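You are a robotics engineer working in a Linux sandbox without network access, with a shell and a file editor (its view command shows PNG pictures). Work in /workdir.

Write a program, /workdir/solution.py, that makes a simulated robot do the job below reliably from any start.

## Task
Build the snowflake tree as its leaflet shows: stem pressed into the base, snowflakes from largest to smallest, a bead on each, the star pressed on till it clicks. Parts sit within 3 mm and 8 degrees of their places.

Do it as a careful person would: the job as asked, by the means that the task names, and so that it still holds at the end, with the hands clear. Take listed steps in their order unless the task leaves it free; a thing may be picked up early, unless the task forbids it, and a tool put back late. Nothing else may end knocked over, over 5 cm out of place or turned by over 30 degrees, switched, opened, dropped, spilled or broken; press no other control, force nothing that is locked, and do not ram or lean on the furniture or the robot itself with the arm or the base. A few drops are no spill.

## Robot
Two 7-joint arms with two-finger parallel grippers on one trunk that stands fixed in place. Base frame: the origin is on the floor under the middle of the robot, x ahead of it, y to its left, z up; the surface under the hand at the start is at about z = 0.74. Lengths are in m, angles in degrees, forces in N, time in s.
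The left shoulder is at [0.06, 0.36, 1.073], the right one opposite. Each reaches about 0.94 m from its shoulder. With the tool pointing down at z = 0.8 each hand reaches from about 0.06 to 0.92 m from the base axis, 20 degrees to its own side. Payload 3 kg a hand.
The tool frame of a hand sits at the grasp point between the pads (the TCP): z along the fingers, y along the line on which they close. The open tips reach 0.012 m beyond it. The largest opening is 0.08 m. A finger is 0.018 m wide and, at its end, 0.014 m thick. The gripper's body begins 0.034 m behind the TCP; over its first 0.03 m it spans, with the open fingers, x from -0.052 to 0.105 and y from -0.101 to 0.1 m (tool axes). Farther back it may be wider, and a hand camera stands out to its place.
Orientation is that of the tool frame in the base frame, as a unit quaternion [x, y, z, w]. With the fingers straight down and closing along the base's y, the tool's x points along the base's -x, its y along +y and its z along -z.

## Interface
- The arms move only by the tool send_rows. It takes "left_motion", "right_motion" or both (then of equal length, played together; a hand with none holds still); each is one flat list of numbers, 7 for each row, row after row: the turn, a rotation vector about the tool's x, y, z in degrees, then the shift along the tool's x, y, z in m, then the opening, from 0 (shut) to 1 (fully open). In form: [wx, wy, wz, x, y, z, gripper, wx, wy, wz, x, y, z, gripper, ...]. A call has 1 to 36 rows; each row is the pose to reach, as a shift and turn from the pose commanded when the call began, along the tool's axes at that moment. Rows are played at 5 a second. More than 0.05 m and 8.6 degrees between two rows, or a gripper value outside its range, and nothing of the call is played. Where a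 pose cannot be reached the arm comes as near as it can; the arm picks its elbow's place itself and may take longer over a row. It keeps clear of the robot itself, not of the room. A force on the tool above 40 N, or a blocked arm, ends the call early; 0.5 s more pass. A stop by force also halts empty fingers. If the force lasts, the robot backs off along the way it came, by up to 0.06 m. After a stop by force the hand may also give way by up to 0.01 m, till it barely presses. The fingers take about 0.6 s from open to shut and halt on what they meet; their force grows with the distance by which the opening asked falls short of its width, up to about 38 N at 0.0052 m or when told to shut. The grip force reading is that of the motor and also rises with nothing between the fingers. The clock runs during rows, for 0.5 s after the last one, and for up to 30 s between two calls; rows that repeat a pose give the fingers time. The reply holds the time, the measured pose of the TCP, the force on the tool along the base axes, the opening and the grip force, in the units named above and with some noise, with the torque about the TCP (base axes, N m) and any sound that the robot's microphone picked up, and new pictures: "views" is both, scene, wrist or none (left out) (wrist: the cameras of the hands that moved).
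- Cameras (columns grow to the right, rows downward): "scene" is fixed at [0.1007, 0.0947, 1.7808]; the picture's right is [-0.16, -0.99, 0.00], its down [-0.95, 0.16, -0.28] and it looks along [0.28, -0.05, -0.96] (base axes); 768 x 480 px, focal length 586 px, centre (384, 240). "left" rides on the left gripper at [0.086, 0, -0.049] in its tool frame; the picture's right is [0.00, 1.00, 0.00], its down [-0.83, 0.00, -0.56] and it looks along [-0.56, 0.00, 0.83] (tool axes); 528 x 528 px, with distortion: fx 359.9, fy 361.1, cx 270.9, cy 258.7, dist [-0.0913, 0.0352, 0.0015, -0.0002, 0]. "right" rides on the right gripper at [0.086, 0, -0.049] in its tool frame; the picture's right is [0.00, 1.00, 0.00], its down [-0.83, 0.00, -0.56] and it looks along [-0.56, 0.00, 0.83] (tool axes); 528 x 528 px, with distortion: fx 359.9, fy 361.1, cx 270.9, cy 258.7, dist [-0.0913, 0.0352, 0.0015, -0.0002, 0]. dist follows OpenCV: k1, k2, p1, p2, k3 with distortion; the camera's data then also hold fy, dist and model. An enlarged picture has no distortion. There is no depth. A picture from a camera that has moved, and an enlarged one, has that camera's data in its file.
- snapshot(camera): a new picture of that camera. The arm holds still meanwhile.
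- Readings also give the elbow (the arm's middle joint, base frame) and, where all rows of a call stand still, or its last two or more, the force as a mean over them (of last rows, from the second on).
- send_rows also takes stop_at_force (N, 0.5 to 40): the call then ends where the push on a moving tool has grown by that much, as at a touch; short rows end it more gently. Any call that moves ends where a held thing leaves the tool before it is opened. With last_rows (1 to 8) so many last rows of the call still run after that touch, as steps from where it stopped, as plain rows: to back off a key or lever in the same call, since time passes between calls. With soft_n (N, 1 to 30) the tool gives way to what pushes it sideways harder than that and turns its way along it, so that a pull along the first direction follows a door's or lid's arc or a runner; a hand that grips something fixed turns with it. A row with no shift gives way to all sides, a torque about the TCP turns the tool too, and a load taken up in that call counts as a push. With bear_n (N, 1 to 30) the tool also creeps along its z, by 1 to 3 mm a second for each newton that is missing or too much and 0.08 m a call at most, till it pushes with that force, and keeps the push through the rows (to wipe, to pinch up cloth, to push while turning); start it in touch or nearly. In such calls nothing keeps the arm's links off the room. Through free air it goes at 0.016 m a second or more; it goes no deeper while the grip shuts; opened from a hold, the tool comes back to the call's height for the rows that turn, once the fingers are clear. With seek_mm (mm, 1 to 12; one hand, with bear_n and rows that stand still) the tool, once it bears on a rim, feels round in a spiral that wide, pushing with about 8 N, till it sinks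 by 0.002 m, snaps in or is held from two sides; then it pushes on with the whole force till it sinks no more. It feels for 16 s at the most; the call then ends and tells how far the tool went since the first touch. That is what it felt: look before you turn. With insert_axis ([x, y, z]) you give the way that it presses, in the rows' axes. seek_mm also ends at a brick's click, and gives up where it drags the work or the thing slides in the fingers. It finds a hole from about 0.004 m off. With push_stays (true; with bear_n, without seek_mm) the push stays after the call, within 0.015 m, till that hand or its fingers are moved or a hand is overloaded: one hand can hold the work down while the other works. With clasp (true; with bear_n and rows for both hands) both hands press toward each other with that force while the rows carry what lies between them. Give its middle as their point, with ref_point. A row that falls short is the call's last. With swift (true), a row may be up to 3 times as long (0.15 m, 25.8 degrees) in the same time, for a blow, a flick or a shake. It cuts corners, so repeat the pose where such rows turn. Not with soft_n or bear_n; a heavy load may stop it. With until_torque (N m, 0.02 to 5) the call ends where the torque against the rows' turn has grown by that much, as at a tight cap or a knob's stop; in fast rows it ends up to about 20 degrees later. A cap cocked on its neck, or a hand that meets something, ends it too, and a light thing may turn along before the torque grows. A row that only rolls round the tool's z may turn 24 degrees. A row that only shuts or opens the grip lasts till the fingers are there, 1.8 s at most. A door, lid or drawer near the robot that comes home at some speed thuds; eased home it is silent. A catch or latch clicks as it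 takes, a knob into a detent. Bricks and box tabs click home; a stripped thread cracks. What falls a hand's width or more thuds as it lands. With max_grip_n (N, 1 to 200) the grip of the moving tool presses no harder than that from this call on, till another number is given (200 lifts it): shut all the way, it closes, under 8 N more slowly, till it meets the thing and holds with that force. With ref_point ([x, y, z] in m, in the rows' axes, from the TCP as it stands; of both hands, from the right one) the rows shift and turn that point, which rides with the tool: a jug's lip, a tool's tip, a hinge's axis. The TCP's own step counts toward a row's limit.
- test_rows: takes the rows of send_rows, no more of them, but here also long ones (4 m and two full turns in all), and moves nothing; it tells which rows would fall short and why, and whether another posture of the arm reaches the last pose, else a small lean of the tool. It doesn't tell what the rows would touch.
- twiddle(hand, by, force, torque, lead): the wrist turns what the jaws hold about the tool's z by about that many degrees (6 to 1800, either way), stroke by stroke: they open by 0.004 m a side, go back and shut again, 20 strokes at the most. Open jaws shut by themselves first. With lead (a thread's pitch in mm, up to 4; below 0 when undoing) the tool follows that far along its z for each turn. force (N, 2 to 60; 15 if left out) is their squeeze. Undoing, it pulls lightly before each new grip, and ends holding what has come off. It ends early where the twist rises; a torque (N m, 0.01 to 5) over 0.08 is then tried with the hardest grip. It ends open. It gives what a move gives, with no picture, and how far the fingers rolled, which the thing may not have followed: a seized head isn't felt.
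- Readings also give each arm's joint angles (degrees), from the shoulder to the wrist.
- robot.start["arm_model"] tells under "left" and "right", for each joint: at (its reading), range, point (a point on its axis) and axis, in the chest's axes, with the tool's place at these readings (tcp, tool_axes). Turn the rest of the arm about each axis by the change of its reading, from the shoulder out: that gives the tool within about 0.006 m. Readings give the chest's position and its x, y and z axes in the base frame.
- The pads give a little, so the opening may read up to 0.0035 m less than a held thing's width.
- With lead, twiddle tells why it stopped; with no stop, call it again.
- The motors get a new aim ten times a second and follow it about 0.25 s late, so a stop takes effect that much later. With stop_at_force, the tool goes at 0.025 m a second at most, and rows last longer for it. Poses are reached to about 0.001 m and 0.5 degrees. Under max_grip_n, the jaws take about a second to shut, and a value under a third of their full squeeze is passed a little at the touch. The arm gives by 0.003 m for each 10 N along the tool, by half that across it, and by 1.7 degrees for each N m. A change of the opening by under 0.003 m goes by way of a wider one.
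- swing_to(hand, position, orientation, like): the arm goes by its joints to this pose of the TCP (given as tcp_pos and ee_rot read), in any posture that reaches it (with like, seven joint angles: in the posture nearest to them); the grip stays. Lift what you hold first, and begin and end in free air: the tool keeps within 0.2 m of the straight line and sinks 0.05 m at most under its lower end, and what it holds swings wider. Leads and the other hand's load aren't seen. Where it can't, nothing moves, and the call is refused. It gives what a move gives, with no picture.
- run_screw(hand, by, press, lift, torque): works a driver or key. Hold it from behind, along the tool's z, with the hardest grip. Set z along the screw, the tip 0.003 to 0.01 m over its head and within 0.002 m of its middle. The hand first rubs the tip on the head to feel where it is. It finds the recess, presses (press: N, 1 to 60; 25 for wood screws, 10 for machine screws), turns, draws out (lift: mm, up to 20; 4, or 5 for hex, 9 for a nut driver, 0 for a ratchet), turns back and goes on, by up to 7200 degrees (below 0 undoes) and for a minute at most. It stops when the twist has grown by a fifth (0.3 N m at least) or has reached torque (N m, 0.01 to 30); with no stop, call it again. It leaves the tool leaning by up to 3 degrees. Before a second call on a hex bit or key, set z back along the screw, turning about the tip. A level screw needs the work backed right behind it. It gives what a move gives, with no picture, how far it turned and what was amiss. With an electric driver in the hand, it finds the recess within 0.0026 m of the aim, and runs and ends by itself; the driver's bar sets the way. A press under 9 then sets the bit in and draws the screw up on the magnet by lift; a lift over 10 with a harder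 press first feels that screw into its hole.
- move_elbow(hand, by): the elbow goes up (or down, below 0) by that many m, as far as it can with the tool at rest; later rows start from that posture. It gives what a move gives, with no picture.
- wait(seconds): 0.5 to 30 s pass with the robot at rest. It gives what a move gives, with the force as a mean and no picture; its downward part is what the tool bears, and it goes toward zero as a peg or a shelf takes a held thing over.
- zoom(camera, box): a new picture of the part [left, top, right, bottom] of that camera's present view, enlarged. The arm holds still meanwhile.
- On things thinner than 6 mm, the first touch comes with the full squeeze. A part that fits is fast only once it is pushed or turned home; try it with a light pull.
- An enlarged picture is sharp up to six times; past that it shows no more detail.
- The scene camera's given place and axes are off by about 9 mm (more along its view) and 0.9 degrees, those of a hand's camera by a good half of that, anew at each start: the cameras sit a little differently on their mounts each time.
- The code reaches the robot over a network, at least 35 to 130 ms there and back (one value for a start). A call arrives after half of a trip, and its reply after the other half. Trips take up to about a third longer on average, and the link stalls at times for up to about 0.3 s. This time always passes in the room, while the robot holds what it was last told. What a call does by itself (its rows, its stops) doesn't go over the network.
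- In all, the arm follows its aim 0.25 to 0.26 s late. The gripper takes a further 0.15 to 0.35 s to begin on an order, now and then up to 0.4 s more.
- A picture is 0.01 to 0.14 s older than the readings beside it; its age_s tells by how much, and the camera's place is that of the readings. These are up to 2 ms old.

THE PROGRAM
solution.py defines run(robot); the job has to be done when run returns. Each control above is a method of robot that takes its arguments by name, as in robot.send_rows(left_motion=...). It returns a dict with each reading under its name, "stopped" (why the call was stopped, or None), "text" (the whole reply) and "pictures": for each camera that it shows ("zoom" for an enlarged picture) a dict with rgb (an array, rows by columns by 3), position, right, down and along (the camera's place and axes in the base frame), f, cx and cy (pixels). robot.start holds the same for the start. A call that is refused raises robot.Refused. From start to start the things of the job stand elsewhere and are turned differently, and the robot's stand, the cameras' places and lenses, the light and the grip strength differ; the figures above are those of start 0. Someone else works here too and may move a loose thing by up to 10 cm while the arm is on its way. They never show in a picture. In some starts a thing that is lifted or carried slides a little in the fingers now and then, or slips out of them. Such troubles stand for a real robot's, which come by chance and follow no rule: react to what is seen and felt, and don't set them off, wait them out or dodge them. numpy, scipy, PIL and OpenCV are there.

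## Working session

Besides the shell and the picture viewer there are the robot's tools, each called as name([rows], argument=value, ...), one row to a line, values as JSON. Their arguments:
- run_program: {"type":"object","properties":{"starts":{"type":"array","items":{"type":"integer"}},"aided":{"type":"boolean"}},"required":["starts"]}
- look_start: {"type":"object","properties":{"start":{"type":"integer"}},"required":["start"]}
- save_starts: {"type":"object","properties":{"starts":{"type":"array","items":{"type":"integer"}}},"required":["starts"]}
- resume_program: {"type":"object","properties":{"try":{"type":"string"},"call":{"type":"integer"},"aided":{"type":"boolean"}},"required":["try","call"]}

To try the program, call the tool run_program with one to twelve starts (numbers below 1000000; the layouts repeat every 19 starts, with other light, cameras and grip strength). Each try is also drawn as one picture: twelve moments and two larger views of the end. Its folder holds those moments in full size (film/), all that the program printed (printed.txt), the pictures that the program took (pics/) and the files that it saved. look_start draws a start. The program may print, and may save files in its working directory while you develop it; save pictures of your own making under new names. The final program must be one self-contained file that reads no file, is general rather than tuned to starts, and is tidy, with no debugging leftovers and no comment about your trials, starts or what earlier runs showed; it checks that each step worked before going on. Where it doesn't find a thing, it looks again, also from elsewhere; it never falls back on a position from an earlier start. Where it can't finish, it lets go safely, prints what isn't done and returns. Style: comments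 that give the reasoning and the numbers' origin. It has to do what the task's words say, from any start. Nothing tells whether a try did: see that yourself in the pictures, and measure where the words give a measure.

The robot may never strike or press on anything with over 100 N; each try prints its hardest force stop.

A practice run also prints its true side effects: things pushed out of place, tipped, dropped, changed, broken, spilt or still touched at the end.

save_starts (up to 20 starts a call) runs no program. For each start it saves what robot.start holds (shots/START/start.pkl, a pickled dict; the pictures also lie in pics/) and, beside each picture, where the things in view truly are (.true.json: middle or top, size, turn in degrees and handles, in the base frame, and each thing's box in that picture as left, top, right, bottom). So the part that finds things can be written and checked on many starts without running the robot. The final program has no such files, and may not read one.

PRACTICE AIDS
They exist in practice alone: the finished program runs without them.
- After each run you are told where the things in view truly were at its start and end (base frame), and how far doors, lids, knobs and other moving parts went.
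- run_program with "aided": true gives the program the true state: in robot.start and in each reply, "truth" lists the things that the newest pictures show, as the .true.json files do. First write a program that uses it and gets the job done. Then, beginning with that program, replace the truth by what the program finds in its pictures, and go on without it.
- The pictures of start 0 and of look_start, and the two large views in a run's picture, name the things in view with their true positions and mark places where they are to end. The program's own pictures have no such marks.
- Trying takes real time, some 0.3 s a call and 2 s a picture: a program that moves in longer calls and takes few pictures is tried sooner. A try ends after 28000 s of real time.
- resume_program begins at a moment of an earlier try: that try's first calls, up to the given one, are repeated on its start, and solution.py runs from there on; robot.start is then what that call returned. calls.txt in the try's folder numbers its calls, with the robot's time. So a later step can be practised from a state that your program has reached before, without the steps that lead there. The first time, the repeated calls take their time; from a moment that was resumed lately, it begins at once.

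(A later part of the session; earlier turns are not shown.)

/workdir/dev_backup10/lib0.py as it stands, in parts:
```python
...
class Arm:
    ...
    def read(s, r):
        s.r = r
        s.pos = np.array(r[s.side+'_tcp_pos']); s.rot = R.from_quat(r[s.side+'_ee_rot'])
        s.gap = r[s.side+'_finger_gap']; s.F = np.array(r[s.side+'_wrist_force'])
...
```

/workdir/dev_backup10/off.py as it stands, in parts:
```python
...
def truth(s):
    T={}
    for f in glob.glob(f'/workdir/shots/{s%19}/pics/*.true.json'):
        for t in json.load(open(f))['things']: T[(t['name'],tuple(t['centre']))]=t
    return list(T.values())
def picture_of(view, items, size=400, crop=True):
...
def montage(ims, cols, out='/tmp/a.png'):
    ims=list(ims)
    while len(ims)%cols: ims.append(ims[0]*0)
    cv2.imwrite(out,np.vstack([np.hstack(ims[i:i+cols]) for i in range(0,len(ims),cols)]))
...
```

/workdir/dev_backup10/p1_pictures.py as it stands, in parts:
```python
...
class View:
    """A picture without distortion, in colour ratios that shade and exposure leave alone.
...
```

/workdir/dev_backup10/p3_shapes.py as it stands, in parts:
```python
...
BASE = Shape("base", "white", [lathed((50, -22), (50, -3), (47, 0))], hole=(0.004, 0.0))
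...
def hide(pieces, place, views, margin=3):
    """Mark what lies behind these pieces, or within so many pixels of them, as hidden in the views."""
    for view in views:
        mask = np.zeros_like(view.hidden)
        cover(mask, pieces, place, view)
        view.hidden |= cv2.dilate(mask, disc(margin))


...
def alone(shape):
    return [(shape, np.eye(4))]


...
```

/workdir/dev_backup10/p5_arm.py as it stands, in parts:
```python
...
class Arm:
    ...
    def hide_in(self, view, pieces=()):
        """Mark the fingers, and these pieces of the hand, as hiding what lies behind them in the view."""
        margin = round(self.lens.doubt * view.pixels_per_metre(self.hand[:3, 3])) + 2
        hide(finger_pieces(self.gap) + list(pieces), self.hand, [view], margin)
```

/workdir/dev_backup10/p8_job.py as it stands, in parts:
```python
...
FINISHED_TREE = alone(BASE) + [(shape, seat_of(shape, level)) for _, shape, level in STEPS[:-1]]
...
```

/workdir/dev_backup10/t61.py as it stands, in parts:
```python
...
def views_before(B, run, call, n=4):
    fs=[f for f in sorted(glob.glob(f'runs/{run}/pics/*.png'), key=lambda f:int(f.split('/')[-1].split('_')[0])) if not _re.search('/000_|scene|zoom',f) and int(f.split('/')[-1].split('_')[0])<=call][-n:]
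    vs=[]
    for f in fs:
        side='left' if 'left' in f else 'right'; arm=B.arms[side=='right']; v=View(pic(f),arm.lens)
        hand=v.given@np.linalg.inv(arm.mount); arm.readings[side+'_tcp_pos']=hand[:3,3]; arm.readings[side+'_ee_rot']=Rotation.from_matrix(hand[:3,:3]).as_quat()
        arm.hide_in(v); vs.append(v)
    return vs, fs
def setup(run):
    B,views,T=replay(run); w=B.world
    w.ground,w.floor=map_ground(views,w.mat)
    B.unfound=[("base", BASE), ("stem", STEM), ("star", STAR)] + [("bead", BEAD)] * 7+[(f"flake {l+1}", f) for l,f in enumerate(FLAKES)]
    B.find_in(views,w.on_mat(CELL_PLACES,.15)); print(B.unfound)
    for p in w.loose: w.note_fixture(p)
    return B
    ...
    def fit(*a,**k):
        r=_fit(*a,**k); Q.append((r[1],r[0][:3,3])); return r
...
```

run_program(starts=[396,397,380,392,398,382])

```text
start 396: the program ran to its end; ended at 1083 s after 611 calls; force stops 0; side effects: none; picture: runs/041_start396/film.png
truly, at the start (base frame, m): huge green snowflake middle [0.735, 0.2, 0.766], turned -90.0 degrees; red wooden bead middle [0.779, -0.055, 0.759], turned -172.0 degrees; large white snowflake middle [0.74, -0.355, 0.766], turned -67.0 degrees; red wooden bead middle [0.494, 0.063, 0.759], turned 12.0 degrees; large green snowflake middle [0.59, 0.19, 0.766], turned -44.0 degrees; red wooden bead middle [0.679, 0.296, 0.747], turned 110.0 degrees; medium white snowflake middle [0.6, -0.35, 0.766], turned -21.0 degrees; red wooden bead middle [0.558, 0.004, 0.759], turned 66.0 degrees; medium green snowflake middle [0.75, 0.065, 0.766], turned 2.0 degrees; red wooden bead middle [0.688, -0.205, 0.759], turned 111.0 degrees; small white snowflake middle [0.755, -0.225, 0.766], turned 25.0 degrees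; red wooden bead middle [0.615, -0.041, 0.759], turned -84.0 degrees; small green snowflake middle [0.64, 0.07, 0.766], turned 48.0 degrees; red wooden bead middle [0.574, 0.06, 0.759], turned 52.0 degrees; tree stem middle [0.65, -0.23, 0.845], turned -90.0 degrees; gold star topper middle [0.535, -0.275, 0.783], turned -90.0 degrees
truly, at the end (base frame, m): huge green snowflake middle [0.69, -0.08, 0.8], turned -150.0 degrees; red wooden bead middle [0.689, -0.08, 0.828], turned -174.0 degrees; large white snowflake middle [0.69, -0.08, 0.819], turned -60.0 degrees; red wooden bead middle [0.69, -0.081, 0.904], turned 11.0 degrees; large green snowflake middle [0.689, -0.08, 0.838], turned -90.0 degrees; red wooden bead middle [0.689, -0.081, 0.923], turned 42.0 degrees; medium white snowflake middle [0.69, -0.081, 0.857], turned 1.0 degrees; red wooden bead middle [0.689, -0.08, 0.866], turned 59.0 degrees; medium green snowflake middle [0.689, -0.081, 0.875], turned -30.0 degrees; red wooden bead middle [0.69, -0.081, 0.847], turned 117.0 degrees; small white snowflake middle [0.69, -0.081, 0.894], turned 0.0 degrees; red wooden bead middle [0.689, -0.08, 0.81], turned -69.0 degrees; small green snowflake middle [0.689, -0.081, 0.913], turned 30.0 degrees; red wooden bead middle [0.69, -0.08, 0.885], turned 47.0 degrees; tree stem middle [0.69, -0.08, 0.852], turned -90.0 degrees; gold star topper middle [0.689, -0.081, 0.963], turned -90.0 degrees
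truly, parts that move: red mailer right outer wall turns from 90 (shut) to 0 (open) degrees: -0 at the start, -0 to -0 on the way, -0 at the end
The tree is built.

start 397: the program ran to its end; ended at 963 s after 542 calls; force stops 0; side effects: none; picture: runs/041_start397/film.png
truly, at the start (base frame, m): huge green snowflake middle [0.635, 0.3, 0.766], turned -90.0 degrees; red wooden bead middle [0.703, 0.1, 0.759], turned -112.0 degrees; large white snowflake middle [0.64, -0.255, 0.766], turned -67.0 degrees; red wooden bead middle [0.355, 0.228, 0.747], turned 2.0 degrees; large green snowflake middle [0.49, 0.29, 0.766], turned -44.0 degrees; red wooden bead middle [0.404, 0.063, 0.759], turned -86.0 degrees; medium white snowflake middle [0.5, -0.25, 0.766], turned -21.0 degrees; red wooden bead middle [0.373, -0.189, 0.747], turned -14.0 degrees; medium green snowflake middle [0.65, 0.165, 0.766], turned 2.0 degrees; red wooden bead middle [0.37, -0.105, 0.747], turned -90.0 degrees; small white snowflake middle [0.655, -0.125, 0.766], turned 25.0 degrees; red wooden bead middle [0.478, 0.119, 0.759], turned -96.0 degrees; small green snowflake middle [0.54, 0.17, 0.766], turned 48.0 degrees; red wooden bead middle [0.586, -0.124, 0.759], turned -85.0 degrees; tree stem middle [0.55, -0.13, 0.845], turned -90.0 degrees; gold star topper middle [0.435, -0.175, 0.783], turned -90.0 degrees
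truly, at the end (base frame, m): huge green snowflake middle [0.59, 0.021, 0.8], turned -90.0 degrees; red wooden bead middle [0.589, 0.02, 0.828], turned -113.0 degrees; large white snowflake middle [0.59, 0.02, 0.819], turned -60.0 degrees; red wooden bead middle [0.59, 0.021, 0.922], turned 8.0 degrees; large green snowflake middle [0.59, 0.02, 0.838], turned -30.0 degrees; red wooden bead middle [0.59, 0.021, 0.866], turned -79.0 degrees; medium white snowflake middle [0.59, 0.02, 0.856], turned 0.0 degrees; red wooden bead middle [0.59, 0.02, 0.903], turned -19.0 degrees; medium green snowflake middle [0.59, 0.02, 0.875], turned -90.0 degrees; red wooden bead middle [0.59, 0.02, 0.885], turned -92.0 degrees; small white snowflake middle [0.59, 0.02, 0.894], turned 0.0 degrees; red wooden bead middle [0.59, 0.02, 0.847], turned -103.0 degrees; small green snowflake middle [0.59, 0.021, 0.913], turned 30.0 degrees; red wooden bead middle [0.589, 0.02, 0.809], turned -144.0 degrees; tree stem middle [0.59, 0.02, 0.852], turned -85.0 degrees; gold star topper middle [0.59, 0.02, 0.963], turned -91.0 degrees
truly, parts that move: red mailer right inner wall turns from 90 (shut) to 0 (open) degrees: 0 at the start, 0 to 0 on the way, 0 at the end
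The tree is built.

start 380: the program ran to its end; ended at 953 s after 598 calls; force stops 0; side effects: none; picture: runs/041_start380/film.png
truly, at the start (base frame, m): huge green snowflake middle [0.535, 0.3, 0.766], turned -90.0 degrees; red wooden bead middle [0.337, 0.014, 0.759], turned -91.0 degrees; large white snowflake middle [0.54, -0.255, 0.766], turned -67.0 degrees; red wooden bead middle [0.293, -0.088, 0.759], turned 1.0 degrees; large green snowflake middle [0.39, 0.29, 0.766], turned -44.0 degrees; red wooden bead middle [0.409, -0.073, 0.759], turned 118.0 degrees; medium white snowflake middle [0.4, -0.25, 0.766], turned -21.0 degrees; red wooden bead middle [0.371, -0.124, 0.759], turned -174.0 degrees; medium green snowflake middle [0.55, 0.165, 0.766], turned 2.0 degrees; red wooden bead middle [0.358, 0.113, 0.759], turned -2.0 degrees; small white snowflake middle [0.555, -0.125, 0.766], turned 25.0 degrees; red wooden bead middle [0.295, 0.019, 0.759], turned 50.0 degrees; small green snowflake middle [0.44, 0.17, 0.766], turned 48.0 degrees; red wooden bead middle [0.299, 0.097, 0.759], turned 59.0 degrees; tree stem middle [0.45, -0.13, 0.845], turned -90.0 degrees; gold star topper middle [0.335, -0.175, 0.783], turned -90.0 degrees
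truly, at the end (base frame, m): huge green snowflake middle [0.49, 0.021, 0.8], turned -90.0 degrees; red wooden bead middle [0.491, 0.021, 0.828], turned -96.0 degrees; large white snowflake middle [0.491, 0.021, 0.819], turned -60.0 degrees; red wooden bead middle [0.491, 0.021, 0.922], turned -1.0 degrees; large green snowflake middle [0.49, 0.02, 0.838], turned -30.0 degrees; red wooden bead middle [0.49, 0.021, 0.809], turned 113.0 degrees; medium white snowflake middle [0.491, 0.021, 0.856], turned 0.0 degrees; red wooden bead middle [0.49, 0.02, 0.866], turned -172.0 degrees; medium green snowflake middle [0.49, 0.021, 0.875], turned 30.0 degrees; red wooden bead middle [0.49, 0.022, 0.847], turned 2.0 degrees; small white snowflake middle [0.49, 0.021, 0.894], turned 0.0 degrees; red wooden bead middle [0.49, 0.021, 0.885], turned 52.0 degrees; small green snowflake middle [0.49, 0.021, 0.913], turned 30.0 degrees; red wooden bead middle [0.491, 0.02, 0.903], turned 60.0 degrees; tree stem middle [0.49, 0.021, 0.852], turned -86.0 degrees; gold star topper middle [0.49, 0.021, 0.963], turned -92.0 degrees
stem: it does not stay put in the fingers
The tree is built.

start 392: the program ran to its end; ended at 846 s after 491 calls; force stops 0; side effects: none; picture: runs/041_start392/film.png
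truly, at the start (base frame, m): huge green snowflake middle [0.635, 0.35, 0.766], turned -90.0 degrees; red wooden bead middle [0.752, 0.347, 0.747], turned -31.0 degrees; large white snowflake middle [0.64, -0.205, 0.766], turned -67.0 degrees; red wooden bead middle [0.63, 0.449, 0.747], turned -157.0 degrees; large green snowflake middle [0.49, 0.34, 0.766], turned -44.0 degrees; red wooden bead middle [0.713, 0.185, 0.759], turned 8.0 degrees; medium white snowflake middle [0.5, -0.2, 0.766], turned -21.0 degrees; red wooden bead middle [0.497, -0.081, 0.759], turned -101.0 degrees; medium green snowflake middle [0.65, 0.215, 0.766], turned 2.0 degrees; red wooden bead middle [0.357, -0.051, 0.747], turned -157.0 degrees; small white snowflake middle [0.655, -0.075, 0.766], turned 25.0 degrees; red wooden bead middle [0.405, 0.197, 0.759], turned -135.0 degrees; small green snowflake middle [0.54, 0.22, 0.766], turned 48.0 degrees; red wooden bead middle [0.372, 0.139, 0.747], turned 6.0 degrees; tree stem middle [0.55, -0.08, 0.845], turned -90.0 degrees; gold star topper middle [0.435, -0.125, 0.783], turned -90.0 degrees
truly, at the end (base frame, m): huge green snowflake middle [0.59, 0.07, 0.8], turned -90.0 degrees; red wooden bead middle [0.59, 0.07, 0.903], turned -33.0 degrees; large white snowflake middle [0.591, 0.07, 0.819], turned -60.0 degrees; red wooden bead middle [0.591, 0.07, 0.922], turned -157.0 degrees; large green snowflake middle [0.591, 0.07, 0.838], turned -30.0 degrees; red wooden bead middle [0.591, 0.07, 0.809], turned -23.0 degrees; medium white snowflake middle [0.59, 0.07, 0.856], turned 0.0 degrees; red wooden bead middle [0.591, 0.07, 0.828], turned -101.0 degrees; medium green snowflake middle [0.591, 0.07, 0.875], turned 30.0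 degrees; red wooden bead middle [0.591, 0.07, 0.885], turned -159.0 degrees; small white snowflake middle [0.591, 0.07, 0.894], turned 0.0 degrees; red wooden bead middle [0.59, 0.07, 0.847], turned -138.0 degrees; small green snowflake middle [0.59, 0.07, 0.913], turned 30.0 degrees; red wooden bead middle [0.591, 0.069, 0.866], turned 3.0 degrees; tree stem middle [0.591, 0.07, 0.852], turned -90.0 degrees; gold star topper middle [0.591, 0.07, 0.963], turned -92.0 degrees
The tree is built.

start 398: the program ran to its end; ended at 1047 s after 635 calls; force stops 0; side effects: none; picture: runs/041_start398/film.png
truly, at the start (base frame, m): huge green snowflake middle [0.535, 0.35, 0.766], turned -90.0 degrees; red wooden bead middle [0.427, 0.457, 0.747], turned 8.0 degrees; large white snowflake middle [0.54, -0.205, 0.766], turned -67.0 degrees; red wooden bead middle [0.264, 0.141, 0.747], turned 128.0 degrees; large green snowflake middle [0.39, 0.34, 0.766], turned -44.0 degrees; red wooden bead middle [0.302, 0.228, 0.759], turned -112.0 degrees; medium white snowflake middle [0.4, -0.2, 0.766], turned -21.0 degrees; red wooden bead middle [0.271, -0.005, 0.747], turned 58.0 degrees; medium green snowflake middle [0.55, 0.215, 0.766], turned 2.0 degrees; red wooden bead middle [0.395, -0.096, 0.759], turned -23.0 degrees; small white snowflake middle [0.555, -0.075, 0.766], turned 25.0 degrees; red wooden bead middle [0.273, 0.044, 0.747], turned 56.0 degrees; small green snowflake middle [0.44, 0.22, 0.766], turned 48.0 degrees; red wooden bead middle [0.394, 0.048, 0.759], turned -99.0 degrees; tree stem middle [0.45, -0.08, 0.845], turned -90.0 degrees; gold star topper middle [0.335, -0.125, 0.783], turned -90.0 degrees
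truly, at the end (base frame, m): huge green snowflake middle [0.491, 0.065, 0.801], turned -88.0 degrees; red wooden bead middle [0.49, 0.068, 0.923], turned 11.0 degrees; large white snowflake middle [0.491, 0.065, 0.82], turned -58.0 degrees; red wooden bead middle [0.49, 0.068, 0.885], turned 128.0 degrees; large green snowflake middle [0.491, 0.066, 0.838], turned -27.0 degrees; red wooden bead middle [0.49, 0.068, 0.904], turned -106.0 degrees; medium white snowflake middle [0.491, 0.066, 0.857], turned 3.0 degrees; red wooden bead middle [0.491, 0.067, 0.867], turned 58.0 degrees; medium green snowflake middle [0.49, 0.067, 0.876], turned 32.0 degrees; red wooden bead middle [0.491, 0.066, 0.829], turned -24.0 degrees; small white snowflake middle [0.49, 0.068, 0.895], turned 3.0 degrees; red wooden bead middle [0.491, 0.066, 0.848], turned 67.0 degrees; small green snowflake middle [0.49, 0.068, 0.914], turned 33.0 degrees; red wooden bead middle [0.49, 0.065, 0.81], turned -94.0 degrees; tree stem middle [0.491, 0.066, 0.852], turned -97.0 degrees; gold star topper middle [0.49, 0.069, 0.964], turned -91.0 degrees
bead: it is not where it was seen
star: the right hand did not get to where it was sent (stopped in row 2 (right hand): the force on the tool changed by as much as was asked; the commanded pose now lies on the row's line, as far along as the tool got)
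The tree is built.

start 382: the program ran to its end; ended at 952 s after 540 calls; force stops 0; side effects: none; picture: runs/041_start382/film.png
truly, at the start (base frame, m): huge green snowflake middle [0.685, 0.25, 0.766], turned -90.0 degrees; red wooden bead middle [0.778, 0.244, 0.747], turned 43.0 degrees; large white snowflake middle [0.69, -0.305, 0.766], turned -67.0 degrees; red wooden bead middle [0.45, 0.013, 0.759], turned 151.0 degrees; large green snowflake middle [0.54, 0.24, 0.766], turned -44.0 degrees; red wooden bead middle [0.442, -0.204, 0.759], turned 137.0 degrees; medium white snowflake middle [0.55, -0.3, 0.766], turned -21.0 degrees; red wooden bead middle [0.531, 0.008, 0.759], turned -172.0 degrees; medium green snowflake middle [0.7, 0.115, 0.766], turned 2.0 degrees; red wooden bead middle [0.53, 0.075, 0.759], turned -81.0 degrees; small white snowflake middle [0.705, -0.175, 0.766], turned 25.0 degrees; red wooden bead middle [0.412, 0.165, 0.747], turned -88.0 degrees; small green snowflake middle [0.59, 0.12, 0.766], turned 48.0 degrees; red wooden bead middle [0.734, -0.021, 0.759], turned -86.0 degrees; tree stem middle [0.6, -0.18, 0.845], turned -90.0 degrees; gold star topper middle [0.485, -0.225, 0.783], turned -90.0 degrees
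truly, at the end (base frame, m): huge green snowflake middle [0.64, -0.029, 0.8], turned -84.0 degrees; red wooden bead middle [0.64, -0.03, 0.922], turned 44.0 degrees; large white snowflake middle [0.641, -0.029, 0.819], turned -61.0 degrees; red wooden bead middle [0.64, -0.03, 0.866], turned 150.0 degrees; large green snowflake middle [0.64, -0.03, 0.838], turned -29.0 degrees; red wooden bead middle [0.64, -0.029, 0.885], turned 147.0 degrees; medium white snowflake middle [0.64, -0.029, 0.856], turned 0.0 degrees; red wooden bead middle [0.64, -0.03, 0.809], turned 163.0 degrees; medium green snowflake middle [0.641, -0.03, 0.875], turned 30.0 degrees; red wooden bead middle [0.64, -0.03, 0.847], turned -86.0 degrees; small white snowflake middle [0.64, -0.03, 0.894], turned -1.0 degrees; red wooden bead middle [0.64, -0.03, 0.903], turned -84.0 degrees; small green snowflake middle [0.641, -0.03, 0.913], turned 29.0 degrees; red wooden bead middle [0.64, -0.03, 0.828], turned -87.0 degrees; tree stem middle [0.641, -0.03, 0.852], turned -85.0 degrees; gold star topper middle [0.64, -0.03, 0.963], turned -89.0 degrees
bead: it is not where it was seen
The tree is built.
```

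```bash
cd /workdir; cat runs/040_start395/printed.txt; sed -n '1,3p' runs/040_start395/calls.txt | cut -c1-200; grep -n "stop" runs/040_start395/calls.txt | grep -iv "stop_at_force[^;]*$" | cut -c1-200 | head -20; ls runs/040_start395/pics/*.png | sed 's/.*\///;s/.png//' | sort -n | tail -n +18 | tr '\n' ' '
```

```text
bead: it does not go onto the stem
The tree is built.
1 4.7 s send_rows
2 4.7 s test_rows
3 7.5 s send_rows
089_zoom 092_zoom 098_zoom 102_zoom 112_zoom 120_left 127_left 133_left 137_left 140_left 145_zoom 154_zoom 158_zoom 165_zoom 167_zoom 169_zoom 175_zoom 181_right 184_right 190_right 194_right 196_right 202_zoom 210_zoom 214_zoom 220_zoom 223_zoom 225_zoom 229_zoom 236_zoom 241_left 246_left 251_left 253_left 255_left 259_zoom 268_zoom 272_zoom 279_zoom 281_zoom 283_zoom 287_zoom 292_zoom 295_right 301_right 305_right 307_right 311_zoom 321_zoom 326_zoom 333_zoom 335_zoom 337_zoom 341_zoom 347_zoom 352_left 357_left 359_left 361_left 365_zoom 371_zoom 377_zoom 383_zoom 385_zoom 387_zoom 391_zoom 401_zoom 405_zoom 410_zoom 415_zoom 417_zoom 421_zoom 426_zoom 430_zoom 437_zoom 440_zoom 442_zoom 446_zoom 455_zoom 459_zoom 464_zoom 468_zoom 470_zoom 474_zoom 480_zoom 485_zoom 490_zoom 495_zoom 501_zoom 505_zoom 508_zoom 512_zoom 515_zoom 518_zoom 522_zoom 525_zoom 530_zoom 534_zoom 537_zoom 542_zoom 546_zoom 549_zoom 552_zoom 555_zoom 568_left 573_left 576_left 580_left 586_zoom 590_zoom 595_zoom 599_zoom 601_zoom 605_zoom 613_zoom 619_zoom 625_zoom 626_zoom 628_zoom 629_zoom 633_zoom 634_zoom 639_zoom 640_zoom 648_left 653_left 654_zoom 670_left 674_left 675_zoom 
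```

```bash
cd /workdir; md5sum solution.py final_v2.py; cat runs/041_start398/printed.txt; ls runs/041_start398 runs/041_start398/film; tail -n 135 runs/041_start398/calls.txt | awk '{printf "%s:%s:%s ", $1,$2,substr($4,1,6)}'; echo; ls runs/041_start398/pics/*.png | sed 's/.*\///;s/.png//' | sort -n | tail -n 45 | tr '\n' ' '
```

```text
7e2edc31f313cff1a964e9bf7eef730b  solution.py
7e2edc31f313cff1a964e9bf7eef730b  final_v2.py
bead: it is not where it was seen
star: the right hand did not get to where it was sent (stopped in row 2 (right hand): the force on the tool changed by as much as was asked; the commanded pose now lies on the row's line, as far along as the tool got)
The tree is built.
runs/041_start398:
calls.txt
film
film.png
pics
printed.txt
solution.py

runs/041_start398/film:
00_0s.png
01_41s.png
02_72s.png
03_139s.png
04_175s.png
05_255s.png
06_323s.png
07_449s.png
08_558s.png
09_763s.png
10_898s.png
11_1047s.png
501:837.4:send_r 502:838.4:send_r 503:838.6:snapsh 504:838.8:test_r 505:842.5:send_r 506:842.5:snapsh 507:842.7:test_r 508:846.3:send_r 509:847.3:send_r 510:847.4:snapsh 511:849.0:test_r 512:850.0:send_r 513:854.7:send_r 514:856.5:send_r 515:858.5:send_r 516:858.6:zoom 517:859.7:send_r 518:861.9:send_r 519:865.3:send_r 520:865.4:zoom 521:867.0:send_r 522:869.0:send_r 523:873.8:send_r 524:874.8:send_r 525:876.0:send_r 526:876.0:zoom 527:877.2:send_r 528:878.1:send_r 529:879.1:send_r 530:879.2:zoom 531:881.7:send_r 532:881.7:zoom 533:883.6:send_r 534:885.0:send_r 535:886.6:send_r 536:886.6:zoom 537:890.8:send_r 538:890.8:test_r 539:892.2:send_r 540:893.6:move_e 541:897.7:send_r 542:898.9:send_r 543:899.0:zoom 544:900.0:send_r 545:901.0:send_r 546:902.0:send_r 547:904.6:send_r 548:908.2:send_r 549:909.2:send_r 550:909.2:zoom 551:910.7:send_r 552:912.7:send_r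 553:916.4:send_r 554:917.4:send_r 555:919.0:wait 556:920.0:send_r 557:921.5:wait 558:922.9:move_e 559:926.4:send_r 560:927.8:send_r 561:930.9:send_r 562:932.5:wait 563:933.5:send_r 564:935.0:wait 565:936.2:send_r 566:937.8:send_r 567:937.9:test_r 568:942.6:send_r 569:944.2:send_r 570:944.2:snapsh 571:944.4:test_r 572:945.5:move_e 573:949.0:send_r 574:949.0:snapsh 575:949.1:test_r 576:952.8:send_r 577:952.9:snapsh 578:953.0:test_r 579:956.6:send_r 580:957.6:send_r 581:957.7:snapsh 582:963.7:send_r 583:965.1:send_r 584:965.2:test_r 585:967.1:send_r 586:968.7:move_e 587:973.5:send_r 588:975.1:send_r 589:976.5:send_r 590:976.5:zoom 591:977.6:send_r 592:978.6:send_r 593:979.5:send_r 594:982.1:send_r 595:985.5:send_r 596:986.5:send_r 597:986.6:zoom 598:988.0:send_r 599:990.0:send_r 600:991.2:move_e 601:995.0:send_r 602:996.2:send_r 603:996.3:zoom 604:996.4:zoom 605:997.5:send_r 606:997.5:snapsh 607:997.6:zoom 608:998.8:send_r 609:998.8:zoom 610:998.9:zoom 611:1002.9:send_r 612:1004.5:wait 613:1006.0:send_r 614:1007.2:send_r 615:1009.0:send_r 616:1010.5:send_r 617:1010.5:zoom 618:1010.6:zoom 619:1012.8:move_e 620:1016.5:send_r 621:1023.9:swing_ 622:1023.9:test_r 623:1025.7:move_e 624:1030.5:send_r 625:1031.5:send_r 626:1032.5:send_r 627:1032.6:snapsh 628:1032.7:test_r 629:1035.6:send_r 630:1036.5:send_r 631:1036.8:snapsh 632:1036.9:zoom 633:1041.0:move_e 634:1045.8:send_r 635:1046.8:send_r 
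465_zoom 467_zoom 471_zoom 482_zoom 488_zoom 494_zoom 497_zoom 499_zoom 503_zoom 511_zoom 515_zoom 521_zoom 525_zoom 527_zoom 531_zoom 540_zoom 546_left 550_left 553_left 557_left 564_zoom 568_zoom 574_zoom 578_zoom 580_zoom 584_zoom 592_zoom 599_zoom 619_right 624_right 627_right 631_right 640_zoom 647_zoom 654_zoom 655_zoom 657_left 658_zoom 660_zoom 661_zoom 668_zoom 669_zoom 678_left 682_left 683_zoom 
```

View /workdir/runs/041_start398/film.png

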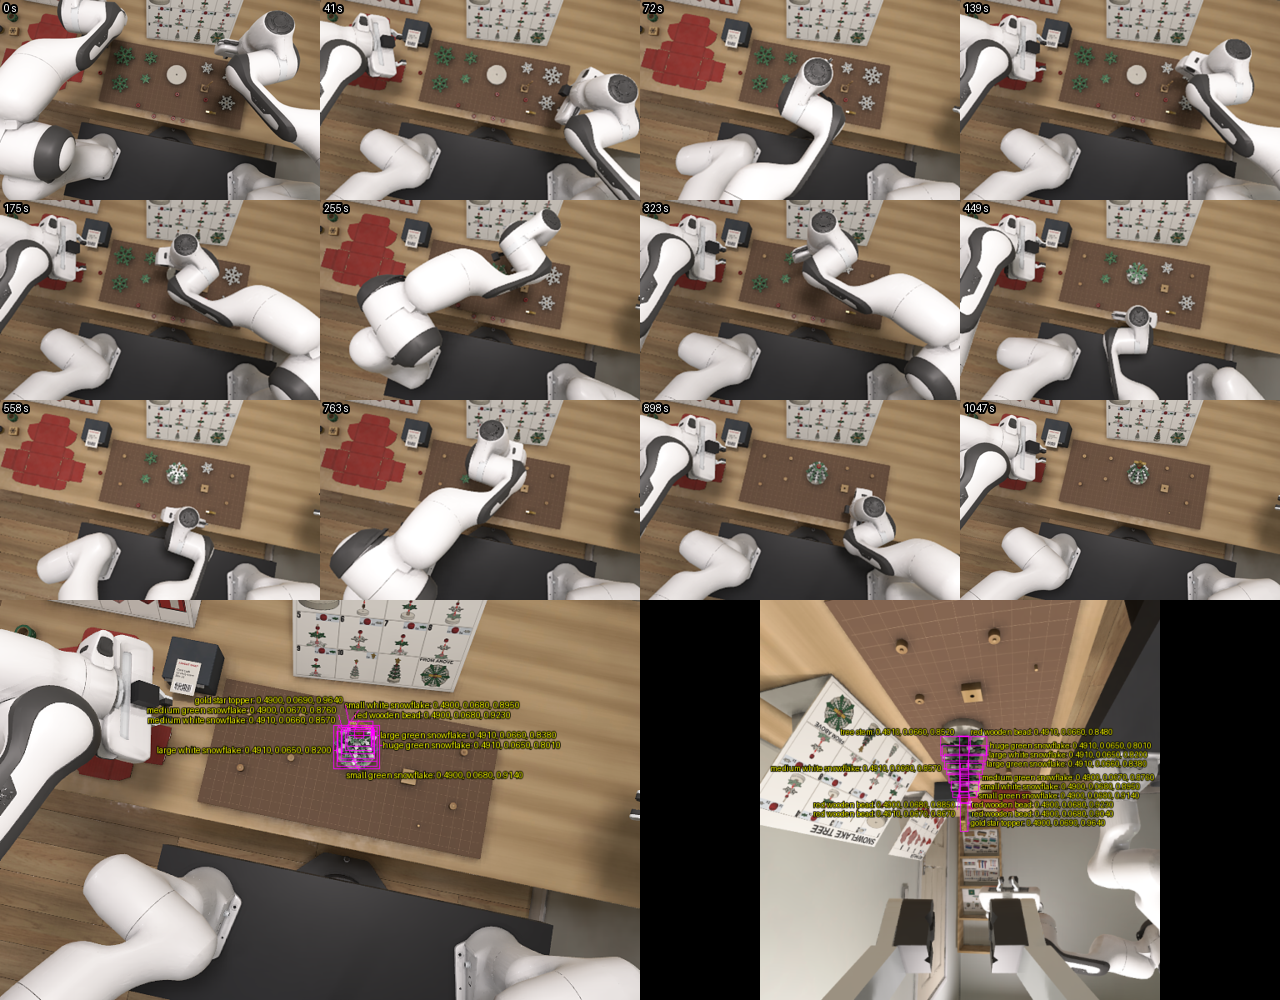

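```bash
cd /workdir && python - <<'E'
import cv2,numpy as np,json
names='584_zoom 592_zoom 599_zoom 619_right 624_right 627_right 631_right 640_zoom 647_zoom 654_zoom 655_zoom 669_zoom'.split()
ims=[]
for n in names:
    im=cv2.resize(cv2.imread(f'runs/041_start398/pics/{n}.png'),(380,380)); cv2.putText(im,n,(4,18),0,.6,(0,255,255),2); ims.append(im)
cv2.imwrite('/tmp/a.png',np.vstack([np.hstack(ims[i:i+4]) for i in (0,4,8)]))
E
cat runs/041_start398/pics/599_zoom.json | head -c 600
```

```text
{"position": [0.3345, -0.211, 0.8388], "right": [-1.0, 0.0095, 0.0015], "down": [0.0087, 0.8282, 0.5603], "along": [0.004, 0.5603, -0.8283], "f": 691.7, "cx": 271.7, "cy": -13.3, "age_s": 0.041}
```

View /tmp/a.png

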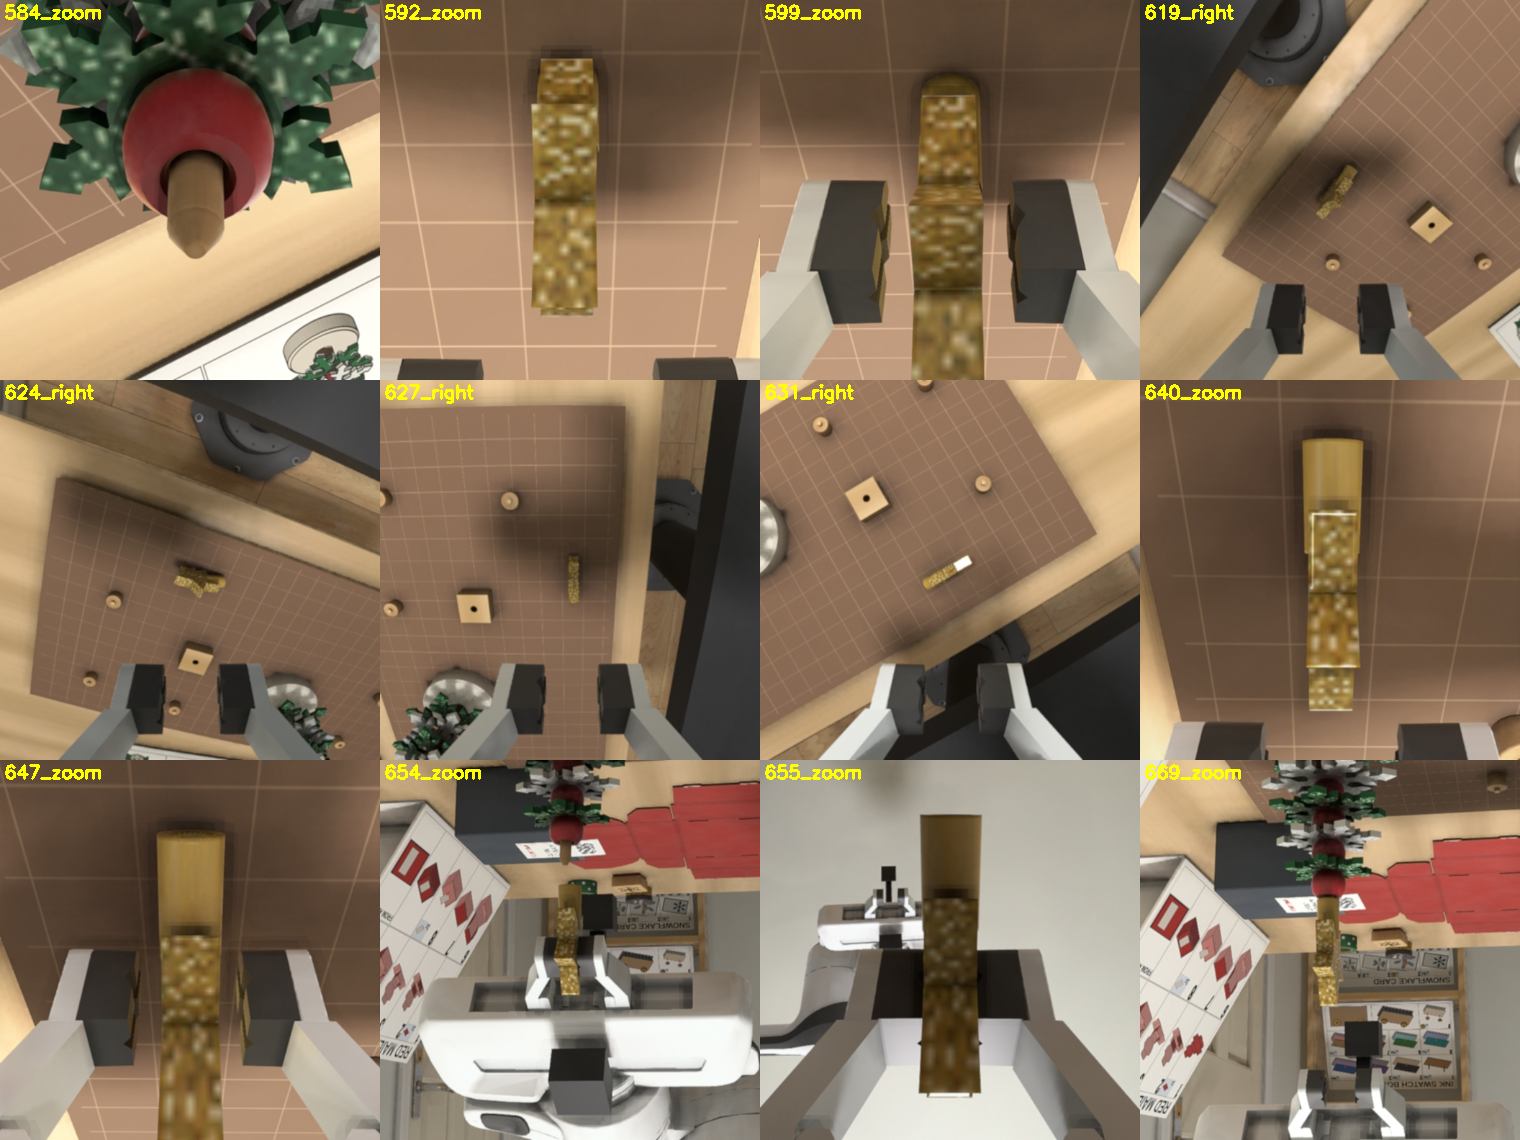

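```bash
cd /workdir && cat > dev/t68.py <<'E'
__name__='x'
exec(open('/workdir/dev/t61.py').read())
def files(run): return sorted(glob.glob(f'runs/{run}/pics/*.png'), key=lambda f:int(f.split('/')[-1].split('_')[0]))
def view_of(B,f,side=None):
    side=side or ('left' if 'left' in f else 'right'); arm=B.arms[side=='right']; v=View(pic(f),arm.lens)
    hand=v.given@np.linalg.inv(arm.mount); arm.readings[side+'_tcp_pos']=hand[:3,3]; arm.readings[side+'_ee_rot']=Rotation.from_matrix(hand[:3,:3]).as_quat()
    arm.readings[side+'_finger_gap']=.02; arm.hide_in(v); return v,side
def base_in(B,vs,built,reach=.008):
    w=B.world
    for shape,seat in FINISHED_TREE[2:built]: hide(shape.pieces,w.tree@seat,vs,4)
    return fit(alone(BASE),w.tree,vs,[.01,.01,.01,5,5,.3],reach=reach)
ims=[]
for run in sys.argv[1:]:
    B=setup(run); w=B.world; s=int(run.split('start')[1]); nominal=[t for t in truth(s) if 'stem' in t['name']][0]['centre'][:2]+np.array([.04,.15])
    fs=files(run)[-3:]; a,side=view_of(B,fs[0]); b,_=view_of(B,fs[1]); c,_=view_of(B,fs[2],'left' if side=='right' else 'right')
    p,q=base_in(B,[a,b,c],16)
    print('   ',run,'survey',((w.tree[:2,3]-nominal)*1e3).round(1),'final',((p[:2,3]-nominal)*1e3).round(1),'q %.2f'%q,flush=True)
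    if '398' in run:
        ims=[picture_of(v,[(BASE,p)],400,False) for v in (a,b,c)]; montage(ims,3)
        for call,built in ((557,14),(631,16)):
            vs,_=views_before(B,run,call); p,q=base_in(B,vs,built); print('       at',call,((p[:2,3]-nominal)*1e3).round(1),'q %.2f'%q)
E
python dev/t68.py 041_start398 041_start396 041_start397 041_start380 041_start392 041_start382 038_start354 038_start360 038_start343 > /tmp/o0 2>&1 & python dev/t68.py 040_start384 040_start385 040_start388 040_start390 040_start393 040_start395 038_start345 038_start348 038_start351 > /tmp/o1 2>&1; wait; grep -hv "^mat" /tmp/o0 /tmp/o1
```

```text
    041_start398 survey [-0.8 -0.6] final [ 1.1 -6.1] q 0.85
       at 557 [-0.8 -0.6] q 0.00
       at 631 [ 0.1 -0.3] q 0.97
    041_start396 survey [-0.1  0.3] final [-1.   0.7] q 0.86
    041_start397 survey [ 0.5 -0.3] final [0.9 0.5] q 0.88
    041_start380 survey [-0.1 -0.8] final [1.6 1.3] q 0.85
    041_start392 survey [-0.8 -0.4] final [0.8 0.5] q 0.85
    041_start382 survey [0.  1.1] final [1.9 1.8] q 0.86
    038_start354 survey [-0.   0.4] final [0.4 0.8] q 0.90
    038_start360 survey [-0.7 -0.5] final [0.5 0.1] q 0.94
    038_start343 survey [-0.1 -0.6] final [ 1.  -0.9] q 0.83
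    040_start384 survey [-0.6  0.4] final [0.5 0.8] q 0.83
    040_start385 survey [-0.8 -0.1] final [-0.4  0.6] q 0.96
    040_start388 survey [ 0.2 -0.7] final [ 0.7 -0.2] q 0.90
    040_start390 survey [-0.3 -1.5] final [-0.3 -1.8] q 0.79
    040_start393 survey [ 0.  -0.8] final [-0.3 -0.4] q 0.78
    040_start395 survey [-0.1 -1.4] final [ 0.2 -1.2] q 0.91
    038_start345 survey [ 0.8 -0.1] final [1.5 0.7] q 0.84
    038_start348 survey [-0.1  0.8] final [0.4 0.4] q 0.92
    038_start351 survey [0.1 0.9] final [0.4 2.2] q 0.84
```

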